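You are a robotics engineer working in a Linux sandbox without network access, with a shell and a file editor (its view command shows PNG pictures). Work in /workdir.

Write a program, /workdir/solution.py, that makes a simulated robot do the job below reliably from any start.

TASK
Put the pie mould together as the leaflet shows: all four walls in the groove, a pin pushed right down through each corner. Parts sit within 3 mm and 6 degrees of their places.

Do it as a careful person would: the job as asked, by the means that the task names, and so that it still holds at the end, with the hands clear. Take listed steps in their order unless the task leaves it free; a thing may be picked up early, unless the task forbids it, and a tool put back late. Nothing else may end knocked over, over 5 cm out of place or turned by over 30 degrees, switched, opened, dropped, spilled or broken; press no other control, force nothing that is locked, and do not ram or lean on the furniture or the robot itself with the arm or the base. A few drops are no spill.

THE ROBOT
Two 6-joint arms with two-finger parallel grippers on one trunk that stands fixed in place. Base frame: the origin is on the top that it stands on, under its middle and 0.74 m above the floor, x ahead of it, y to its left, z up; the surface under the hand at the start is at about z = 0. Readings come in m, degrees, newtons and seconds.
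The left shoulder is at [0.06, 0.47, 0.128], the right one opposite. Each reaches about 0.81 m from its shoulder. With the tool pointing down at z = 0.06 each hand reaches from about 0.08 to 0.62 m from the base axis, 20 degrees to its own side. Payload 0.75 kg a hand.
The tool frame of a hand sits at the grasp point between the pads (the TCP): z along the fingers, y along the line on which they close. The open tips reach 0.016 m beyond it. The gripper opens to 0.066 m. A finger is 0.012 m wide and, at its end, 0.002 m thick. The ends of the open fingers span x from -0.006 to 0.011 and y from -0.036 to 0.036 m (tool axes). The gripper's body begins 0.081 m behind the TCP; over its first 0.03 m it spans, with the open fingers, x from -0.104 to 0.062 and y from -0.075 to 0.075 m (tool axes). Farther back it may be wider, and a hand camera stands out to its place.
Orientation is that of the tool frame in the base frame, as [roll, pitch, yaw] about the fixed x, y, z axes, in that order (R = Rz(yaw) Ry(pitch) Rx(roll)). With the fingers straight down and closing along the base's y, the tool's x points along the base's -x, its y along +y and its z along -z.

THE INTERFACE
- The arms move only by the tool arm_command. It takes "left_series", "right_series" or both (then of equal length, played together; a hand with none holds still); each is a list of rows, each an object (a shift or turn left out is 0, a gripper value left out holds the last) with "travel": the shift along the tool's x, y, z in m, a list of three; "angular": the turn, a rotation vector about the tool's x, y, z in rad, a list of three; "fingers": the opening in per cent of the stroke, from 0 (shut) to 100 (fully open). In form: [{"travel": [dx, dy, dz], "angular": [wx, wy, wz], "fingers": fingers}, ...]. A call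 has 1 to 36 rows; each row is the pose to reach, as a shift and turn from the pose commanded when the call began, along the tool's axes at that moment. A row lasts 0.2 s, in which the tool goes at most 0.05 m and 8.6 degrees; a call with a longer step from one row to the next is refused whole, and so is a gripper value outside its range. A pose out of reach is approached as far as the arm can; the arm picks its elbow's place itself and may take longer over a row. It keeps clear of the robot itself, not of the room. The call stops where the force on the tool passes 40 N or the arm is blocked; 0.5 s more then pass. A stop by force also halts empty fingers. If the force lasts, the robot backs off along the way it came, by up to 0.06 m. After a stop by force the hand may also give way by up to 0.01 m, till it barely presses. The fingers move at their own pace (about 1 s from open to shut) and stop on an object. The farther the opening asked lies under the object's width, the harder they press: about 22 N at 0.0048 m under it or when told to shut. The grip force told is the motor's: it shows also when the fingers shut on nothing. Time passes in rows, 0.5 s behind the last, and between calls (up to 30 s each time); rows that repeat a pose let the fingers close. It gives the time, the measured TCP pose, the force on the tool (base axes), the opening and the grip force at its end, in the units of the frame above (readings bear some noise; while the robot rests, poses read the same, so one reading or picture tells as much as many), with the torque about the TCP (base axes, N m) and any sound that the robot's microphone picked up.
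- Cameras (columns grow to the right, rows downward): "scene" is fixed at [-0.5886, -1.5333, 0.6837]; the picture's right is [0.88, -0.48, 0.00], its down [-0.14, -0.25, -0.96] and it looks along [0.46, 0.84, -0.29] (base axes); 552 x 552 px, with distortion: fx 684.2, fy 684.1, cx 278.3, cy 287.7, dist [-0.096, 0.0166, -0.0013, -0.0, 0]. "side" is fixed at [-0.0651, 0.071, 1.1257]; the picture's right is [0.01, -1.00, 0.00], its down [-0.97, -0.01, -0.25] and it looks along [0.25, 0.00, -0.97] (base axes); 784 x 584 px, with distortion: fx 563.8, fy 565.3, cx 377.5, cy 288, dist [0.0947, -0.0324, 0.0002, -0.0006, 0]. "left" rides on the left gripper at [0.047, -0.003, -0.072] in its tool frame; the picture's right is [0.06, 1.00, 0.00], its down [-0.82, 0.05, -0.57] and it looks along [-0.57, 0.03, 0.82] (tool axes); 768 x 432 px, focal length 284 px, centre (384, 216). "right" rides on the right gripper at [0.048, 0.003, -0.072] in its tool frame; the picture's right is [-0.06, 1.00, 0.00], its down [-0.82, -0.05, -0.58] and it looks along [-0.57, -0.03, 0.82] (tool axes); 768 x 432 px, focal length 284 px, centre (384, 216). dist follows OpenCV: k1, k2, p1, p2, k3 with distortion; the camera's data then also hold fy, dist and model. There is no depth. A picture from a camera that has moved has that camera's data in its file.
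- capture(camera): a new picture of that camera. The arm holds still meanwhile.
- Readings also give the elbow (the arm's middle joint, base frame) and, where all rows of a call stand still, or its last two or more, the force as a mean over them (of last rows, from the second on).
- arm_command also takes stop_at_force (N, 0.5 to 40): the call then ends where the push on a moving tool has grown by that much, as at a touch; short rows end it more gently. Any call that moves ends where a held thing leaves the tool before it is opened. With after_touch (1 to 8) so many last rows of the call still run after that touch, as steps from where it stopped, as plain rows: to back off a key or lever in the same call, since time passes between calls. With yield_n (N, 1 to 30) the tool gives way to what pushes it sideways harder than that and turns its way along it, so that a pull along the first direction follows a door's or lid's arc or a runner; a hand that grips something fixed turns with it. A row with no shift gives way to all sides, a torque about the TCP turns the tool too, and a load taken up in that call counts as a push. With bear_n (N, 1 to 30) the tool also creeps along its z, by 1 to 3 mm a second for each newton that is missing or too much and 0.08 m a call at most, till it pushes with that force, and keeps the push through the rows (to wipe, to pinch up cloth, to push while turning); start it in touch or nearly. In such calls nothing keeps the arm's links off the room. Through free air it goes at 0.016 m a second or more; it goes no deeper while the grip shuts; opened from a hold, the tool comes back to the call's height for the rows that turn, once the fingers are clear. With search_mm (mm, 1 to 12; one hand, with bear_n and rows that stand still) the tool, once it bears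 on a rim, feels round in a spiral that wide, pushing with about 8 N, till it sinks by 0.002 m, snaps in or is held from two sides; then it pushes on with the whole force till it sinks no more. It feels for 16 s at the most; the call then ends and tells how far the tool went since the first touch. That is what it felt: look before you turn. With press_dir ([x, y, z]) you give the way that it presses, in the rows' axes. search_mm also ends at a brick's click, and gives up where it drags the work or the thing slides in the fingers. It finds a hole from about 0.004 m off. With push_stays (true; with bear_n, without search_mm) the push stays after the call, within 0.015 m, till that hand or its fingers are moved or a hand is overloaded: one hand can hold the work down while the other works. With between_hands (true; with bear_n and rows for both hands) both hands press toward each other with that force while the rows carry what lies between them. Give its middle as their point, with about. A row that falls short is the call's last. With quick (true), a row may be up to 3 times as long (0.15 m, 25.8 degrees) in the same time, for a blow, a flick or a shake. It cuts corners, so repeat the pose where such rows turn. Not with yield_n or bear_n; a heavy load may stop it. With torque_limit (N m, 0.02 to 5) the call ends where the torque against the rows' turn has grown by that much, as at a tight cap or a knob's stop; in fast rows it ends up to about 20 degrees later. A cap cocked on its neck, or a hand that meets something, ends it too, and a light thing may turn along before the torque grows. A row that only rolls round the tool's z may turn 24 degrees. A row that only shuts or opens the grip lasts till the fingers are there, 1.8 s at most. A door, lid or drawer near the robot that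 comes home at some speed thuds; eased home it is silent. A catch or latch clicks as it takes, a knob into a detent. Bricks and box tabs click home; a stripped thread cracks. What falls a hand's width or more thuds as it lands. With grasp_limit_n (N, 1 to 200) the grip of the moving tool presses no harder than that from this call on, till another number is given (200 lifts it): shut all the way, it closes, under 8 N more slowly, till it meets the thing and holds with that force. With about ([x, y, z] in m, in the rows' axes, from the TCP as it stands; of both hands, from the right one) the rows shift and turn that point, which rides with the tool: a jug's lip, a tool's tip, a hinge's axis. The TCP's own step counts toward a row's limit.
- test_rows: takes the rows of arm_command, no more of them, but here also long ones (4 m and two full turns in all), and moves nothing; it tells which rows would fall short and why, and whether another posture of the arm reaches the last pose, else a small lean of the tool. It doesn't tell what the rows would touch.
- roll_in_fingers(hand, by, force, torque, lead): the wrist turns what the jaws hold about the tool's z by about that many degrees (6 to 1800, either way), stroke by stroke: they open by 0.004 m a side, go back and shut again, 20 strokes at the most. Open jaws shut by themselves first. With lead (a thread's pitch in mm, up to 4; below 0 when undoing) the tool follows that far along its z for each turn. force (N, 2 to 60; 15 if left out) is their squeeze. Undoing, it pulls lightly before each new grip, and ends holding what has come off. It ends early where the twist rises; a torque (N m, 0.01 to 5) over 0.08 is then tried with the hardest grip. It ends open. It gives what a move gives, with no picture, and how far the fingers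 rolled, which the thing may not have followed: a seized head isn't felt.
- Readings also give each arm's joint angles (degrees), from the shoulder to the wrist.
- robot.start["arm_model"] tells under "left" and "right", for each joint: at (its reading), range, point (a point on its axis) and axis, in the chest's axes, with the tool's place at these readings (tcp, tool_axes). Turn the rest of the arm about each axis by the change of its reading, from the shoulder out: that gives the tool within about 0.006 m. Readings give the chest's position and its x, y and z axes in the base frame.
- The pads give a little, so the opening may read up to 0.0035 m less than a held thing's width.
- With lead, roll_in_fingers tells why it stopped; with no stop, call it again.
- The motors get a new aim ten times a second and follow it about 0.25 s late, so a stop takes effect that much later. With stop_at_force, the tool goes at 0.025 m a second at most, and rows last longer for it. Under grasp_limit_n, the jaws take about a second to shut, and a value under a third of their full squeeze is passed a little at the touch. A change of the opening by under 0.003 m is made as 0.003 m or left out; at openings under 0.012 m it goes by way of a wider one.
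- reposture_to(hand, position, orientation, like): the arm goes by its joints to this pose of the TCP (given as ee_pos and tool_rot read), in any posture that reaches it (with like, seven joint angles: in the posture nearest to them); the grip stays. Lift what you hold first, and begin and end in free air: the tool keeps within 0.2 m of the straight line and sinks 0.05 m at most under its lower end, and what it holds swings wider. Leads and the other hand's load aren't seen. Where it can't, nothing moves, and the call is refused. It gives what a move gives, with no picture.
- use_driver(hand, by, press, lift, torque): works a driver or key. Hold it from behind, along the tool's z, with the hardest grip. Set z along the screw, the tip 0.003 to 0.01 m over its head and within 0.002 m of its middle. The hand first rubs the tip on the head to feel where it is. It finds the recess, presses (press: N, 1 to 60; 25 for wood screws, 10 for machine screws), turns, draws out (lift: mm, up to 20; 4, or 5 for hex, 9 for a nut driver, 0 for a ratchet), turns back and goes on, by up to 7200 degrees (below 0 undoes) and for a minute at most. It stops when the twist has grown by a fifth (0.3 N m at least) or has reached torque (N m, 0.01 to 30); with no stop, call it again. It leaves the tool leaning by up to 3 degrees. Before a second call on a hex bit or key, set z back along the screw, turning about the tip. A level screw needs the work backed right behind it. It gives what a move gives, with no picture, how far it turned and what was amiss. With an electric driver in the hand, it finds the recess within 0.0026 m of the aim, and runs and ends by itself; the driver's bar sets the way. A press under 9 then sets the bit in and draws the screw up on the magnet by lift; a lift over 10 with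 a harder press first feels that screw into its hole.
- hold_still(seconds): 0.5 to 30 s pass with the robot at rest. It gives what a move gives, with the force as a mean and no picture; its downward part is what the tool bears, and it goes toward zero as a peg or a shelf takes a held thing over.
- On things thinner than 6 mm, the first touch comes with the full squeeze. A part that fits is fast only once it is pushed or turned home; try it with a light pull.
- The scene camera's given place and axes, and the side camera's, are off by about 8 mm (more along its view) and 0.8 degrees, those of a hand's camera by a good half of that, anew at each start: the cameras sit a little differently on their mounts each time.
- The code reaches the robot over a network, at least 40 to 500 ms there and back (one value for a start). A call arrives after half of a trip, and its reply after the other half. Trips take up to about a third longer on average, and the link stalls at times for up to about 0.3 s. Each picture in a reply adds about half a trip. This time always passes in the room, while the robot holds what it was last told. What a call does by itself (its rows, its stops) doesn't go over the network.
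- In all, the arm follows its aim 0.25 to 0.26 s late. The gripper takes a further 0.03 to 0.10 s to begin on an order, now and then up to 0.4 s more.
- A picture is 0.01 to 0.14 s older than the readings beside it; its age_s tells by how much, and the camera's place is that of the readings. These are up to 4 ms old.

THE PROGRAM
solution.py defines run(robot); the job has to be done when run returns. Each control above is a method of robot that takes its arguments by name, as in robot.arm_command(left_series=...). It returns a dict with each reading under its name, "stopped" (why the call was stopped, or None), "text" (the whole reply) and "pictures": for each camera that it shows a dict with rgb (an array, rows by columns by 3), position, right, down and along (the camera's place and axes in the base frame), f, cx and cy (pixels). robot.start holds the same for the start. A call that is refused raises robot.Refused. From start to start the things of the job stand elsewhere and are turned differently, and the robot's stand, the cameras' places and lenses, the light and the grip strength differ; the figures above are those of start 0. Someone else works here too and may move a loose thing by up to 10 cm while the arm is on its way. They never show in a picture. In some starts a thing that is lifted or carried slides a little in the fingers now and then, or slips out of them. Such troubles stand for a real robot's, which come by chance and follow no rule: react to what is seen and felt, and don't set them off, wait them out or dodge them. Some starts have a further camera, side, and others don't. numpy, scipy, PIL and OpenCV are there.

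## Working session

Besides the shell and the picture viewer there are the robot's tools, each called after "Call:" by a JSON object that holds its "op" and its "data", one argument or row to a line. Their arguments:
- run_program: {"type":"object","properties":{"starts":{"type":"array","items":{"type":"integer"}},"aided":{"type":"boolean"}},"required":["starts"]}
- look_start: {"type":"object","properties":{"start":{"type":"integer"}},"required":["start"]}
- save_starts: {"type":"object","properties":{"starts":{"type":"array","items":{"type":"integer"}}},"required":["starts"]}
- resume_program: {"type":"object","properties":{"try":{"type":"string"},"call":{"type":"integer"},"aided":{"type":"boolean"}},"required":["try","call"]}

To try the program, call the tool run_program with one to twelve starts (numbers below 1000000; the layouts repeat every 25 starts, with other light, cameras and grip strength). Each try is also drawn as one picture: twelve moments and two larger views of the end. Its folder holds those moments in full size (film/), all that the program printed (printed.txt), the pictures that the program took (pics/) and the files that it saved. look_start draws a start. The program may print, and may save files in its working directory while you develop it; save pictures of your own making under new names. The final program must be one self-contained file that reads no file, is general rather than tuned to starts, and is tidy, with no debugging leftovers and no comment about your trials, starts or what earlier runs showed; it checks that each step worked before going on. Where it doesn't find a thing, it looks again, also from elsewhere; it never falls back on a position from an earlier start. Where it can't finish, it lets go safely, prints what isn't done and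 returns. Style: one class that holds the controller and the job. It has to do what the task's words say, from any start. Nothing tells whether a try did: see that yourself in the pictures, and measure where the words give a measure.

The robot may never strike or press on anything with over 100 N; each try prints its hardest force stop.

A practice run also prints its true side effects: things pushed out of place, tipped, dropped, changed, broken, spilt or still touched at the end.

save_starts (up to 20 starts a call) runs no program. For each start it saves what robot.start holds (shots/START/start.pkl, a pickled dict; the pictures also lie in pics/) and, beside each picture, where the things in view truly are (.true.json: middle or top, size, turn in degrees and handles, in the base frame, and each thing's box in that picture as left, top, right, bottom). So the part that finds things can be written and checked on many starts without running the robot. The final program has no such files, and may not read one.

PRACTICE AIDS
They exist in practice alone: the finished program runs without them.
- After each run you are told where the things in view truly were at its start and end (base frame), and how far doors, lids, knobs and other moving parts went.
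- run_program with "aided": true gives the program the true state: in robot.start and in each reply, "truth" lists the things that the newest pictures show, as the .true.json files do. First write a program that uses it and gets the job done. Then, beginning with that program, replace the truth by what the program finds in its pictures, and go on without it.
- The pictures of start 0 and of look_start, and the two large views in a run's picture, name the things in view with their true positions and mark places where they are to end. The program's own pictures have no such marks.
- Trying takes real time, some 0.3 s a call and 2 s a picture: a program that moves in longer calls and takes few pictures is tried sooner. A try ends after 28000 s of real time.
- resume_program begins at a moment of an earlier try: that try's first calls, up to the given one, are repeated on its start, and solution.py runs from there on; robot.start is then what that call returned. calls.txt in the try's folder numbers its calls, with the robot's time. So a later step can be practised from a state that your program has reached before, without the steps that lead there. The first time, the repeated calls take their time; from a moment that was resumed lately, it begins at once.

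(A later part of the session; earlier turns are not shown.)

```bash
cd /workdir; python3 -c "
import pickle,json,glob,os
for i in range(40):
    s=pickle.load(open(f'shots/{i}/start.pkl','rb'))
    t=json.load(open(f'shots/{i}/pics/000_scene.true.json'))['things']
    print('==',i,list(s['pictures']),[s['pictures'][c]['rgb'].shape[:2] for c in s['pictures']], 'L',s['left_ee_pos'],s['left_tool_rot'],'R',s['right_ee_pos'],s['right_tool_rot'], s['arm_model']['left']['point'][1], s['chest position'])
    if i<27:
      for x in t:
        if x['name'] in ('mould base','narrow rack','wide rack','leaflet'): print('    ',x['name'],x['centre'],x['size'],x['yaw'])
      print('     pins',[(x['centre'][:2],x['yaw']) for x in t if x['name']=='corner pin'], set(x['name'] for x in t)-{'mould base','narrow rack','wide rack','leaflet','corner pin','long mould wall','short mould wall'})
"
```

```text
== 0 ['scene', 'right', 'left', 'side'] [(552, 552), (432, 768), (432, 768), (584, 784)] L [0.317, 0.3099, 0.3279] [179.4, -0.9, 180.0] R [0.3944, -0.4687, 0.2021] [-179.9, -1.2, -180.0] [0.06, 0.47, 0.0] [0.0001, 0.0, 0.128]
     mould base [0.159, 0.019, 0.007] [0.212, 0.102, 0.014] 88.0
     narrow rack [0.286, -0.276, 0.015] [0.086, 0.12, 0.029] -61.0
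     wide rack [0.161, 0.28, 0.015] [0.19, 0.12, 0.029] -81.0
     leaflet [0.491, -0.119, 0.133] [0.42, 0.193, 0.265] -94.0
     pins [([0.042, -0.1], -95.0), ([0.035, -0.145], -95.0), ([0.031, -0.19], -95.0), ([0.027, -0.237], -95.0)] set()
== 1 ['scene', 'right', 'left', 'side'] [(552, 552), (432, 768), (432, 768), (584, 784)] L [0.3094, 0.1718, 0.2412] [179.1, -0.8, 179.8] R [0.3304, -0.1208, 0.2118] [-179.0, -0.8, -179.5] [0.06, 0.47, 0.0] [0.0001, -0.0, 0.128]
     mould base [0.175, 0.012, 0.007] [0.212, 0.102, 0.014] 36.0
     narrow rack [0.315, -0.25, 0.015] [0.086, 0.12, 0.029] -93.0
     leaflet [0.502, 0.038, 0.133] [0.42, 0.193, 0.265] -95.0
     wide rack [0.246, 0.289, 0.015] [0.19, 0.12, 0.029] -127.0
     pins [([0.1, -0.183], -106.0), ([0.085, -0.225], -106.0), ([0.072, -0.268], -106.0), ([0.058, -0.314], -106.0)] {'pin block'}
== 2 ['scene', 'right', 'left', 'side'] [(552, 552), (432, 768), (432, 768), (584, 784)] L [0.3178, 0.1553, 0.2693] [179.1, -0.8, 179.7] R [0.3434, -0.0731, 0.2106] [-179.0, -0.9, -179.5] [0.06, 0.47, 0.0] [0.0, 0.0001, 0.1279]
     mould base [0.244, -0.044, 0.007] [0.212, 0.102, 0.014] 47.0
     leaflet [0.504, -0.111, 0.133] [0.42, 0.193, 0.265] -92.0
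     narrow rack [0.236, -0.215, 0.015] [0.086, 0.12, 0.029] -91.0
     wide rack [0.224, 0.289, 0.015] [0.19, 0.12, 0.029] -74.0
     pins [([0.011, -0.099], -80.0), ([0.016, -0.144], -80.0), ([0.024, -0.188], -80.0), ([0.032, -0.235], -80.0)] {'pin block'}
== 3 ['scene', 'right', 'left', 'side'] [(552, 552), (432, 768), (432, 768), (584, 784)] L [0.3331, 0.2527, 0.2502] [179.4, -0.8, 179.9] R [0.2868, -0.0141, 0.2329] [-178.8, -0.7, -179.6] [0.06, 0.47, 0.0] [0.0001, -0.0, 0.128]
     mould base [0.195, 0.041, 0.007] [0.212, 0.102, 0.014] -21.0
     narrow rack [0.12, 0.246, 0.015] [0.086, 0.12, 0.029] 73.0
     wide rack [0.038, -0.196, 0.015] [0.19, 0.12, 0.029] 103.0
     pins [([0.263, 0.25], 79.0), ([0.274, 0.294], 79.0), ([0.283, 0.338], 79.0), ([0.292, 0.385], 79.0)] {'pin block'}
== 4 ['scene', 'right', 'left', 'side'] [(552, 552), (432, 768), (432, 768), (584, 784)] L [0.295, 0.1963, 0.2964] [179.2, -0.7, 179.8] R [0.3468, -0.0545, 0.2111] [-179.0, -0.8, -179.5] [0.06, 0.47, 0.0] [0.0, -0.0, 0.1279]
     mould base [0.224, 0.051, 0.007] [0.212, 0.102, 0.014] -63.0
     wide rack [0.121, -0.221, 0.015] [0.19, 0.12, 0.029] 90.0
     narrow rack [0.061, 0.271, 0.015] [0.086, 0.12, 0.029] 70.0
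     pins [([0.226, 0.257], 75.0), ([0.241, 0.299], 75.0), ([0.253, 0.343], 75.0), ([0.266, 0.389], 75.0)] {'pin block'}
== 5 ['scene', 'right', 'left', 'side'] [(552, 552), (432, 768), (432, 768), (584, 784)] L [0.3116, 0.1671, 0.2655] [179.2, -0.8, 179.8] R [0.3299, -0.1213, 0.2126] [-179.1, -0.8, -179.6] [0.06, 0.47, 0.0] [-0.0002, 0.0, 0.1279]
     mould base [0.191, -0.005, 0.007] [0.212, 0.102, 0.014] 34.0
     wide rack [0.221, -0.269, 0.015] [0.19, 0.12, 0.029] 100.0
     narrow rack [-0.022, 0.23, 0.015] [0.086, 0.12, 0.029] 77.0
     pins [([0.32, 0.203], 105.0), ([0.311, 0.248], 105.0), ([0.3, 0.291], 105.0), ([0.288, 0.337], 105.0)] {'pin block'}
== 6 ['scene', 'right', 'left', 'side'] [(552, 552), (432, 768), (432, 768), (584, 784)] L [0.3551, 0.2199, 0.2131] [179.2, -0.9, 179.8] R [0.2805, -0.06, 0.2391] [-178.9, -0.7, -179.6] [0.06, 0.47, 0.0] [-0.0001, 0.0, 0.1278]
     mould base [0.22, -0.022, 0.007] [0.212, 0.102, 0.014] -34.0
     wide rack [0.094, -0.251, 0.015] [0.19, 0.12, 0.029] 123.0
     narrow rack [0.057, 0.175, 0.015] [0.086, 0.12, 0.029] 111.0
     pins [([0.223, 0.236], 82.0), ([0.232, 0.28], 82.0), ([0.238, 0.325], 82.0), ([0.244, 0.372], 82.0)] {'pin block'}
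== 7 ['scene', 'right', 'left', 'side'] [(552, 552), (432, 768), (432, 768), (584, 784)] L [0.3723, 0.1896, 0.2127] [179.2, -0.9, 179.8] R [0.2687, -0.1041, 0.2703] [-178.9, -0.7, -179.7] [0.06, 0.47, 0.0] [0.0001, -0.0, 0.128]
     mould base [0.219, 0.001, 0.007] [0.212, 0.102, 0.014] 167.0
     wide rack [0.027, -0.182, 0.015] [0.19, 0.12, 0.029] 90.0
     narrow rack [0.02, 0.169, 0.015] [0.086, 0.12, 0.029] 86.0
     pins [([0.297, 0.144], 110.0), ([0.284, 0.187], 110.0), ([0.269, 0.229], 110.0), ([0.252, 0.274], 110.0)] {'pin block'}
== 8 ['scene', 'right', 'left', 'side'] [(552, 552), (432, 768), (432, 768), (584, 784)] L [0.2974, 0.3391, 0.3183] [179.5, -0.8, 179.9] R [0.3947, -0.4696, 0.202] [-179.9, -1.1, 179.8] [0.06, 0.47, 0.0] [-0.0002, -0.0001, 0.1281]
     mould base [0.197, 0.101, 0.007] [0.212, 0.102, 0.014] -5.0
     narrow rack [0.07, 0.269, 0.015] [0.086, 0.12, 0.029] 95.0
     pins [([0.227, 0.207], 89.0), ([0.231, 0.252], 89.0), ([0.232, 0.297], 89.0), ([0.232, 0.345], 89.0)] {'pin block'}
== 9 ['scene', 'right', 'left', 'side'] [(552, 552), (432, 768), (432, 768), (584, 784)] L [0.3421, 0.0861, 0.2408] [178.9, -0.8, 179.6] R [0.3159, -0.1571, 0.2126] [-179.1, -0.8, -179.6] [0.06, 0.47, 0.0] [-0.0, -0.0002, 0.128]
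     mould base [0.129, -0.018, 0.007] [0.212, 0.102, 0.014] -97.0
     leaflet [0.475, -0.05, 0.133] [0.42, 0.193, 0.265] -102.0
     narrow rack [0.252, -0.28, 0.015] [0.086, 0.12, 0.029] -99.0
     wide rack [0.136, 0.247, 0.015] [0.19, 0.12, 0.029] -56.0
     pins [([0.089, -0.19], -112.0), ([0.07, -0.231], -112.0), ([0.053, -0.272], -112.0), ([0.035, -0.317], -112.0)] {'pin block'}
== 10 ['scene', 'right', 'left', 'side'] [(552, 552), (432, 768), (432, 768), (584, 784)] L [0.3542, 0.2212, 0.213] [179.2, -0.9, 179.7] R [0.3415, -0.0829, 0.2111] [-178.9, -0.8, -179.6] [0.06, 0.47, 0.0] [0.0001, 0.0, 0.1279]
     mould base [0.209, 0.012, 0.007] [0.212, 0.102, 0.014] -86.0
     leaflet [0.443, -0.001, 0.133] [0.42, 0.193, 0.265] -107.0
     narrow rack [0.194, -0.219, 0.015] [0.086, 0.12, 0.029] -115.0
     wide rack [0.031, 0.209, 0.015] [0.19, 0.12, 0.029] -111.0
     pins [([0.049, -0.097], -84.0), ([0.052, -0.142], -84.0), ([0.056, -0.187], -84.0), ([0.062, -0.235], -84.0)] {'pin block'}
== 11 ['scene', 'right', 'left', 'side'] [(552, 552), (432, 768), (432, 768), (584, 784)] L [0.2719, 0.3717, 0.281] [179.5, -0.8, 179.9] R [0.2873, -0.0068, 0.2107] [-178.7, -0.5, -179.6] [0.06, 0.47, 0.0] [-0.0001, 0.0001, 0.1278]
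     mould base [0.154, 0.055, 0.007] [0.212, 0.102, 0.014] -74.0
     narrow rack [0.275, -0.183, 0.015] [0.086, 0.12, 0.029] -100.0
     wide rack [0.228, 0.386, 0.015] [0.19, 0.12, 0.029] -114.0
     leaflet [0.459, 0.169, 0.133] [0.42, 0.193, 0.265] -92.0
     pins [([0.091, -0.152], -113.0), ([0.071, -0.192], -113.0), ([0.053, -0.234], -113.0), ([0.034, -0.278], -113.0)] {'pin block'}
== 12 ['scene', 'right', 'left', 'side'] [(552, 552), (432, 768), (432, 768), (584, 784)] L [0.4348, 0.3787, 0.2373] [179.6, -1.2, 179.9] R [0.3498, -0.0371, 0.214] [-179.4, -0.4, -179.6] [0.06, 0.47, 0.0] [0.0002, -0.0, 0.128]
     mould base [0.24, 0.035, 0.007] [0.212, 0.102, 0.014] 118.0
     narrow rack [0.109, 0.23, 0.015] [0.086, 0.12, 0.029] 92.0
     wide rack [0.034, -0.214, 0.015] [0.19, 0.12, 0.029] 93.0
     pins [([0.254, 0.253], 95.0), ([0.253, 0.298], 95.0), ([0.249, 0.343], 95.0), ([0.245, 0.391], 95.0)] {'pin block'}
== 13 ['scene', 'right', 'left', 'side'] [(552, 552), (432, 768), (432, 768), (584, 784)] L [0.3447, 0.4881, 0.3004] [179.9, -1.1, -180.0] R [0.2866, 0.0079, 0.2114] [-179.0, -0.6, -179.4] [0.06, 0.47, 0.0] [-0.0001, 0.0001, 0.1279]
     mould base [0.189, 0.079, 0.007] [0.212, 0.102, 0.014] -85.0
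     leaflet [0.391, 0.011, 0.133] [0.42, 0.193, 0.265] -89.0
     narrow rack [0.207, -0.143, 0.015] [0.086, 0.12, 0.029] -90.0
     wide rack [0.251, 0.387, 0.015] [0.19, 0.12, 0.029] -116.0
     pins [([0.037, -0.113], -79.0), ([0.042, -0.158], -79.0), ([0.051, -0.202], -79.0), ([0.059, -0.249], -79.0)] {'pin block'}
== 14 ['scene', 'right', 'left', 'side'] [(552, 552), (432, 768), (432, 768), (584, 784)] L [0.2926, 0.1995, 0.3001] [179.1, -0.8, 179.8] R [0.2756, -0.0823, 0.2582] [-178.9, -0.6, -179.5] [0.06, 0.47, 0.0] [0.0003, -0.0001, 0.1281]
     mould base [0.151, 0.016, 0.007] [0.212, 0.102, 0.014] 104.0
     wide rack [0.081, -0.226, 0.015] [0.19, 0.12, 0.029] 91.0
     narrow rack [-0.034, 0.256, 0.015] [0.086, 0.12, 0.029] 91.0
     pins [([0.115, 0.182], 77.0), ([0.128, 0.225], 77.0), ([0.138, 0.269], 77.0), ([0.149, 0.315], 77.0)] {'pin block'}
== 15 ['scene', 'right', 'left', 'side'] [(552, 552), (432, 768), (432, 768), (584, 784)] L [0.3339, 0.1129, 0.2116] [179.0, -0.7, 179.8] R [0.3289, -0.1277, 0.2599] [-179.2, -0.8, -179.6] [0.06, 0.47, 0.0] [-0.0001, 0.0001, 0.1279]
     mould base [0.151, 0.003, 0.007] [0.212, 0.102, 0.014] -100.0
     leaflet [0.368, -0.029, 0.133] [0.42, 0.193, 0.265] -89.0
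     narrow rack [0.179, -0.247, 0.015] [0.086, 0.12, 0.029] -60.0
     wide rack [0.112, 0.253, 0.015] [0.19, 0.12, 0.029] -65.0
     pins [([0.005, -0.178], -78.0), ([0.012, -0.223], -78.0), ([0.021, -0.267], -78.0), ([0.031, -0.314], -78.0)] {'pin block'}
== 16 ['scene', 'right', 'left', 'side'] [(552, 552), (432, 768), (432, 768), (584, 784)] L [0.2706, 0.2291, 0.3304] [179.2, -0.8, 179.8] R [0.2869, -0.0089, 0.2107] [-178.9, -0.7, -179.5] [0.06, 0.47, 0.0] [0.0002, -0.0001, 0.1279]
     mould base [0.153, 0.056, 0.007] [0.212, 0.102, 0.014] 74.0
     wide rack [0.104, -0.231, 0.015] [0.19, 0.12, 0.029] 66.0
     narrow rack [-0.024, 0.274, 0.015] [0.086, 0.12, 0.029] 61.0
     pins [([0.188, 0.287], 70.0), ([0.206, 0.328], 70.0), ([0.222, 0.37], 70.0), ([0.238, 0.415], 70.0)] {'pin block'}
== 17 ['scene', 'right', 'left', 'side'] [(552, 552), (432, 768), (432, 768), (584, 784)] L [0.2956, 0.38, 0.321] [179.6, -0.8, -180.0] R [0.3947, -0.4701, 0.2023] [-179.9, -1.1, -179.7] [0.06, 0.47, 0.0] [-0.0, 0.0001, 0.128]
     mould base [0.075, 0.132, 0.007] [0.212, 0.102, 0.014] 12.0
     narrow rack [0.06, 0.291, 0.015] [0.086, 0.12, 0.029] 122.0
     wide rack [0.23, -0.118, 0.015] [0.19, 0.12, 0.029] 107.0
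     pins [([0.235, 0.258], 75.0), ([0.249, 0.3], 75.0), ([0.261, 0.344], 75.0), ([0.273, 0.39], 75.0)] {'pin block'}
== 18 ['scene', 'right', 'left', 'side'] [(552, 552), (432, 768), (432, 768), (584, 784)] L [0.2548, 0.3332, 0.345] [179.4, -0.8, -180.0] R [0.2873, 0.0061, 0.2099] [-178.7, -0.7, -179.5] [0.06, 0.47, 0.0] [0.0, 0.0001, 0.1279]
     mould base [0.114, 0.137, 0.007] [0.212, 0.102, 0.014] -11.0
     wide rack [0.088, -0.246, 0.015] [0.19, 0.12, 0.029] 63.0
     narrow rack [0.063, 0.287, 0.015] [0.086, 0.12, 0.029] 95.0
     pins [([0.187, 0.284], 58.0), ([0.213, 0.321], 58.0), ([0.237, 0.36], 58.0), ([0.262, 0.4], 58.0)] {'pin block'}
== 19 ['scene', 'right', 'left', 'side'] [(552, 552), (432, 768), (432, 768), (584, 784)] L [0.3308, 0.2565, 0.268] [179.4, -0.8, 179.9] R [0.3466, -0.0572, 0.2111] [-178.9, -0.8, -179.6] [0.06, 0.47, 0.0] [-0.0001, -0.0002, 0.128]
     mould base [0.171, 0.08, 0.007] [0.212, 0.102, 0.014] 63.0
     wide rack [0.168, -0.219, 0.015] [0.19, 0.12, 0.029] 62.0
     narrow rack [0.016, 0.296, 0.015] [0.086, 0.12, 0.029] 105.0
     pins [([0.202, 0.25], 66.0), ([0.223, 0.29], 66.0), ([0.242, 0.331], 66.0), ([0.262, 0.375], 66.0)] {'pin block'}
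== 20 ['scene', 'right', 'left', 'side'] [(552, 552), (432, 768), (432, 768), (584, 784)] L [0.3961, 0.2728, 0.2129] [179.4, -1.1, 179.9] R [0.3469, -0.0565, 0.2105] [-178.8, -0.9, -179.6] [0.06, 0.47, 0.0] [-0.0, -0.0001, 0.1279]
     mould base [0.268, 0.069, 0.007] [0.212, 0.102, 0.014] -106.0
     leaflet [0.489, 0.149, 0.133] [0.42, 0.193, 0.265] -92.0
     narrow rack [0.256, -0.163, 0.015] [0.086, 0.12, 0.029] -76.0
     wide rack [0.064, 0.248, 0.015] [0.19, 0.12, 0.029] -101.0
     pins [([0.07, -0.138], -77.0), ([0.077, -0.182], -77.0), ([0.088, -0.226], -77.0), ([0.099, -0.272], -77.0)] {'pin block'}
== 21 ['scene', 'right', 'left', 'side'] [(552, 552), (432, 768), (432, 768), (584, 784)] L [0.3279, 0.2597, 0.2726] [179.3, -0.8, 179.7] R [0.338, -0.0967, 0.2114] [-178.9, -0.8, -179.5] [0.06, 0.47, 0.0] [0.0001, -0.0001, 0.128]
     mould base [0.206, 0.099, 0.007] [0.212, 0.102, 0.014] -3.0
     wide rack [0.182, -0.241, 0.015] [0.19, 0.12, 0.029] 92.0
     narrow rack [0.029, 0.255, 0.015] [0.086, 0.12, 0.029] 89.0
     pins [([0.317, 0.209], 117.0), ([0.299, 0.251], 117.0), ([0.278, 0.291], 117.0), ([0.256, 0.333], 117.0)] {'pin block'}
== 22 ['scene', 'right', 'left', 'side'] [(552, 552), (432, 768), (432, 768), (584, 784)] L [0.3238, 0.4113, 0.298] [179.8, -0.8, -179.9] R [0.3944, -0.4696, 0.202] [-179.9, -1.2, -179.6] [0.06, 0.47, 0.0] [-0.0, -0.0001, 0.128]
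     mould base [0.19, 0.116, 0.007] [0.212, 0.102, 0.014] -4.0
     wide rack [0.214, 0.367, 0.015] [0.19, 0.12, 0.029] -109.0
     narrow rack [0.219, -0.184, 0.015] [0.086, 0.12, 0.029] -98.0
     pins [([0.1, -0.13], -118.0), ([0.077, -0.169], -118.0), ([0.055, -0.208], -118.0), ([0.033, -0.25], -118.0)] set()
== 23 ['scene', 'right', 'left', 'side'] [(552, 552), (432, 768), (432, 768), (584, 784)] L [0.2712, 0.2286, 0.318] [179.2, -0.7, 179.9] R [0.3424, -0.08, 0.2422] [-179.0, -0.8, -179.5] [0.06, 0.47, 0.0] [-0.0002, -0.0002, 0.1279]
     mould base [0.179, 0.019, 0.007] [0.212, 0.102, 0.014] 91.0
     leaflet [0.451, 0.011, 0.133] [0.42, 0.193, 0.265] -71.0
     narrow rack [0.205, -0.153, 0.015] [0.086, 0.12, 0.029] -94.0
     wide rack [0.184, 0.303, 0.015] [0.19, 0.12, 0.029] -107.0
     pins [([0.091, -0.154], -112.0), ([0.072, -0.195], -112.0), ([0.055, -0.237], -112.0), ([0.037, -0.281], -112.0)] {'pin block'}
== 24 ['scene', 'right', 'left', 'side'] [(552, 552), (432, 768), (432, 768), (584, 784)] L [0.3605, 0.2107, 0.2131] [179.3, -0.9, 179.8] R [0.3245, -0.1359, 0.2119] [-179.0, -0.9, -179.7] [0.06, 0.47, 0.0] [-0.0001, 0.0001, 0.128]
     mould base [0.214, 0.006, 0.007] [0.212, 0.102, 0.014] -103.0
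     leaflet [0.404, -0.013, 0.133] [0.42, 0.193, 0.265] -91.0
     narrow rack [0.186, -0.27, 0.015] [0.086, 0.12, 0.029] -97.0
     wide rack [0.025, 0.212, 0.015] [0.19, 0.12, 0.029] -73.0
     pins [([0.015, -0.113], -67.0), ([0.03, -0.156], -67.0), ([0.048, -0.197], -67.0), ([0.066, -0.241], -67.0)] {'pin block'}
== 25 ['scene', 'right', 'left', 'side'] [(552, 552), (432, 768), (432, 768), (584, 784)] L [0.3137, 0.2769, 0.2718] [179.3, -0.9, 179.9] R [0.3962, -0.4687, 0.2655] [-179.9, -1.0, 180.0] [0.06, 0.47, 0.0] [0.0002, -0.0001, 0.1279]
     mould base [0.159, 0.019, 0.007] [0.212, 0.102, 0.014] 88.0
     wide rack [0.161, 0.28, 0.015] [0.19, 0.12, 0.029] -81.0
     narrow rack [0.286, -0.276, 0.015] [0.086, 0.12, 0.029] -61.0
     leaflet [0.491, -0.119, 0.133] [0.42, 0.193, 0.265] -94.0
     pins [([0.042, -0.1], -95.0), ([0.035, -0.145], -95.0), ([0.031, -0.19], -95.0), ([0.027, -0.237], -95.0)] set()
== 26 ['scene', 'right', 'left', 'side'] [(552, 552), (432, 768), (432, 768), (584, 784)] L [0.3743, 0.1849, 0.2124] [179.2, -0.9, 179.7] R [0.2746, -0.0863, 0.2722] [-178.9, -0.7, -179.5] [0.06, 0.47, 0.0] [0.0001, -0.0001, 0.1281]
     mould base [0.175, 0.012, 0.007] [0.212, 0.102, 0.014] 36.0
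     leaflet [0.502, 0.038, 0.133] [0.42, 0.193, 0.265] -95.0
     wide rack [0.246, 0.289, 0.015] [0.19, 0.12, 0.029] -127.0
     narrow rack [0.315, -0.25, 0.015] [0.086, 0.12, 0.029] -93.0
     pins [([0.1, -0.183], -106.0), ([0.085, -0.225], -106.0), ([0.072, -0.268], -106.0), ([0.058, -0.314], -106.0)] {'pin block'}
== 27 ['scene', 'right', 'left', 'side'] [(552, 552), (432, 768), (432, 768), (584, 784)] L [0.2941, 0.1974, 0.2825] [179.2, -0.8, 179.8] R [0.3434, -0.0722, 0.2107] [-179.0, -0.9, -179.5] [0.06, 0.47, 0.0] [0.0002, -0.0, 0.128]
== 28 ['scene', 'right', 'left', 'side'] [(552, 552), (432, 768), (432, 768), (584, 784)] L [0.3427, 0.3152, 0.2374] [179.5, -1.0, 179.8] R [0.2863, -0.0178, 0.2106] [-178.8, -0.7, -179.6] [0.06, 0.47, 0.0] [-0.0001, -0.0001, 0.128]
== 29 ['scene', 'right', 'left', 'side'] [(552, 552), (432, 768), (432, 768), (584, 784)] L [0.3312, 0.3281, 0.288] [179.4, -1.0, 179.8] R [0.3448, -0.0647, 0.2109] [-179.0, -0.8, -179.6] [0.06, 0.47, 0.0] [-0.0001, -0.0001, 0.128]
== 30 ['scene', 'right', 'left', 'side'] [(552, 552), (432, 768), (432, 768), (584, 784)] L [0.3786, 0.1756, 0.2124] [179.2, -0.9, 179.6] R [0.3244, -0.1367, 0.2131] [-179.1, -0.7, -179.6] [0.06, 0.47, 0.0] [0.0, 0.0001, 0.128]
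== 31 ['scene', 'right', 'left', 'side'] [(552, 552), (432, 768), (432, 768), (584, 784)] L [0.3651, 0.2029, 0.2128] [179.2, -0.9, 179.8] R [0.3237, -0.1373, 0.2399] [-179.1, -0.8, -179.7] [0.06, 0.47, 0.0] [0.0, -0.0, 0.1281]
== 32 ['scene', 'right', 'left', 'side'] [(552, 552), (432, 768), (432, 768), (584, 784)] L [0.3698, 0.1944, 0.2129] [179.2, -0.8, 179.7] R [0.3392, -0.0932, 0.2323] [-179.0, -0.8, -179.5] [0.06, 0.47, 0.0] [0.0, 0.0001, 0.128]
== 33 ['scene', 'right', 'left', 'side'] [(552, 552), (432, 768), (432, 768), (584, 784)] L [0.3275, 0.3902, 0.3417] [179.6, -1.0, 180.0] R [0.3946, -0.4696, 0.202] [-179.9, -1.1, 179.8] [0.06, 0.47, 0.0] [-0.0002, -0.0, 0.1282]
== 34 ['scene', 'right', 'left', 'side'] [(552, 552), (432, 768), (432, 768), (584, 784)] L [0.3428, 0.0811, 0.2112] [178.9, -0.8, 179.6] R [0.3473, -0.2316, 0.2135] [-179.3, -0.8, -179.8] [0.06, 0.47, 0.0] [-0.0, 0.0, 0.128]
== 35 ['scene', 'right', 'left', 'side'] [(552, 552), (432, 768), (432, 768), (584, 784)] L [0.3004, 0.1871, 0.2585] [179.1, -0.8, 179.8] R [0.3277, -0.1277, 0.2121] [-178.9, -0.8, -179.6] [0.06, 0.47, 0.0] [0.0, 0.0001, 0.128]
== 36 ['scene', 'right', 'left', 'side'] [(552, 552), (432, 768), (432, 768), (584, 784)] L [0.3389, 0.3189, 0.304] [179.4, -0.9, 179.9] R [0.2872, -0.0061, 0.2106] [-178.7, -0.5, -179.6] [0.06, 0.47, 0.0] [-0.0, -0.0001, 0.1281]
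== 37 ['scene', 'right', 'left', 'side'] [(552, 552), (432, 768), (432, 768), (584, 784)] L [0.3099, 0.282, 0.3008] [179.3, -0.8, 179.8] R [0.2836, -0.0437, 0.243] [-178.8, -0.6, -179.5] [0.06, 0.47, 0.0] [-0.0, -0.0001, 0.128]
== 38 ['scene', 'right', 'left', 'side'] [(552, 552), (432, 768), (432, 768), (584, 784)] L [0.3305, 0.4689, 0.3438] [-180.0, -1.0, 179.8] R [0.2866, 0.0098, 0.2112] [-178.9, -0.6, -179.4] [0.06, 0.47, 0.0] [-0.0001, 0.0, 0.1279]
== 39 ['scene', 'right', 'left', 'side'] [(552, 552), (432, 768), (432, 768), (584, 784)] L [0.3154, 0.1594, 0.2426] [179.1, -0.8, 179.7] R [0.3453, -0.0681, 0.2116] [-179.0, -0.8, -179.6] [0.06, 0.47, 0.0] [-0.0001, 0.0, 0.1283]
```

```bash
cd /workdir; mkdir -p view tools; cat > tools/mont.py <<'E'
import sys,cv2,numpy as np
def mont(ims,cols,out,scale=1.0,labels=None):
    h=max(i.shape[0] for i in ims); w=max(i.shape[1] for i in ims)
    rows=(len(ims)+cols-1)//cols
    M=np.zeros((rows*h,cols*w,3),np.uint8)
    for k,i in enumerate(ims):
        i=i.copy()
        if labels: cv2.putText(i,str(labels[k]),(5,22),0,0.7,(0,255,255),2)
        M[(k//cols)*h:(k//cols)*h+i.shape[0],(k%cols)*w:(k%cols)*w+i.shape[1]]=i
    if scale!=1: M=cv2.resize(M,None,fx=scale,fy=scale,interpolation=cv2.INTER_AREA if scale<1 else cv2.INTER_CUBIC)
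    cv2.imwrite(out,M)
if __name__=='__main__':
    out=sys.argv[1]; cols=int(sys.argv[2]); sc=float(sys.argv[3])
    mont([cv2.imread(f) for f in sys.argv[4:]],cols,out,sc,[f.split('/')[-1][:-4] for f in sys.argv[4:]])
E
python3 -c "
import sys; sys.path.insert(0,'tools')
from mont import *
for k in range(3):
  ids=range(k*9,k*9+9)
  mont([cv2.imread(f'shots/{i}/pics/000_side.png') for i in ids],3,f'view/side{k}.png',0.8,list(ids))
im=cv2.imread('shots/0/pics/000_side.png')
cv2.imwrite('view/leaf.png',cv2.resize(im[50:230,360:630],None,fx=5,fy=5,interpolation=cv2.INTER_CUBIC))
cv2.imwrite('view/parts.png',cv2.resize(im[210:420,200:600],None,fx=4,fy=4,interpolation=cv2.INTER_CUBIC))
"
```

```text
(no output)
```

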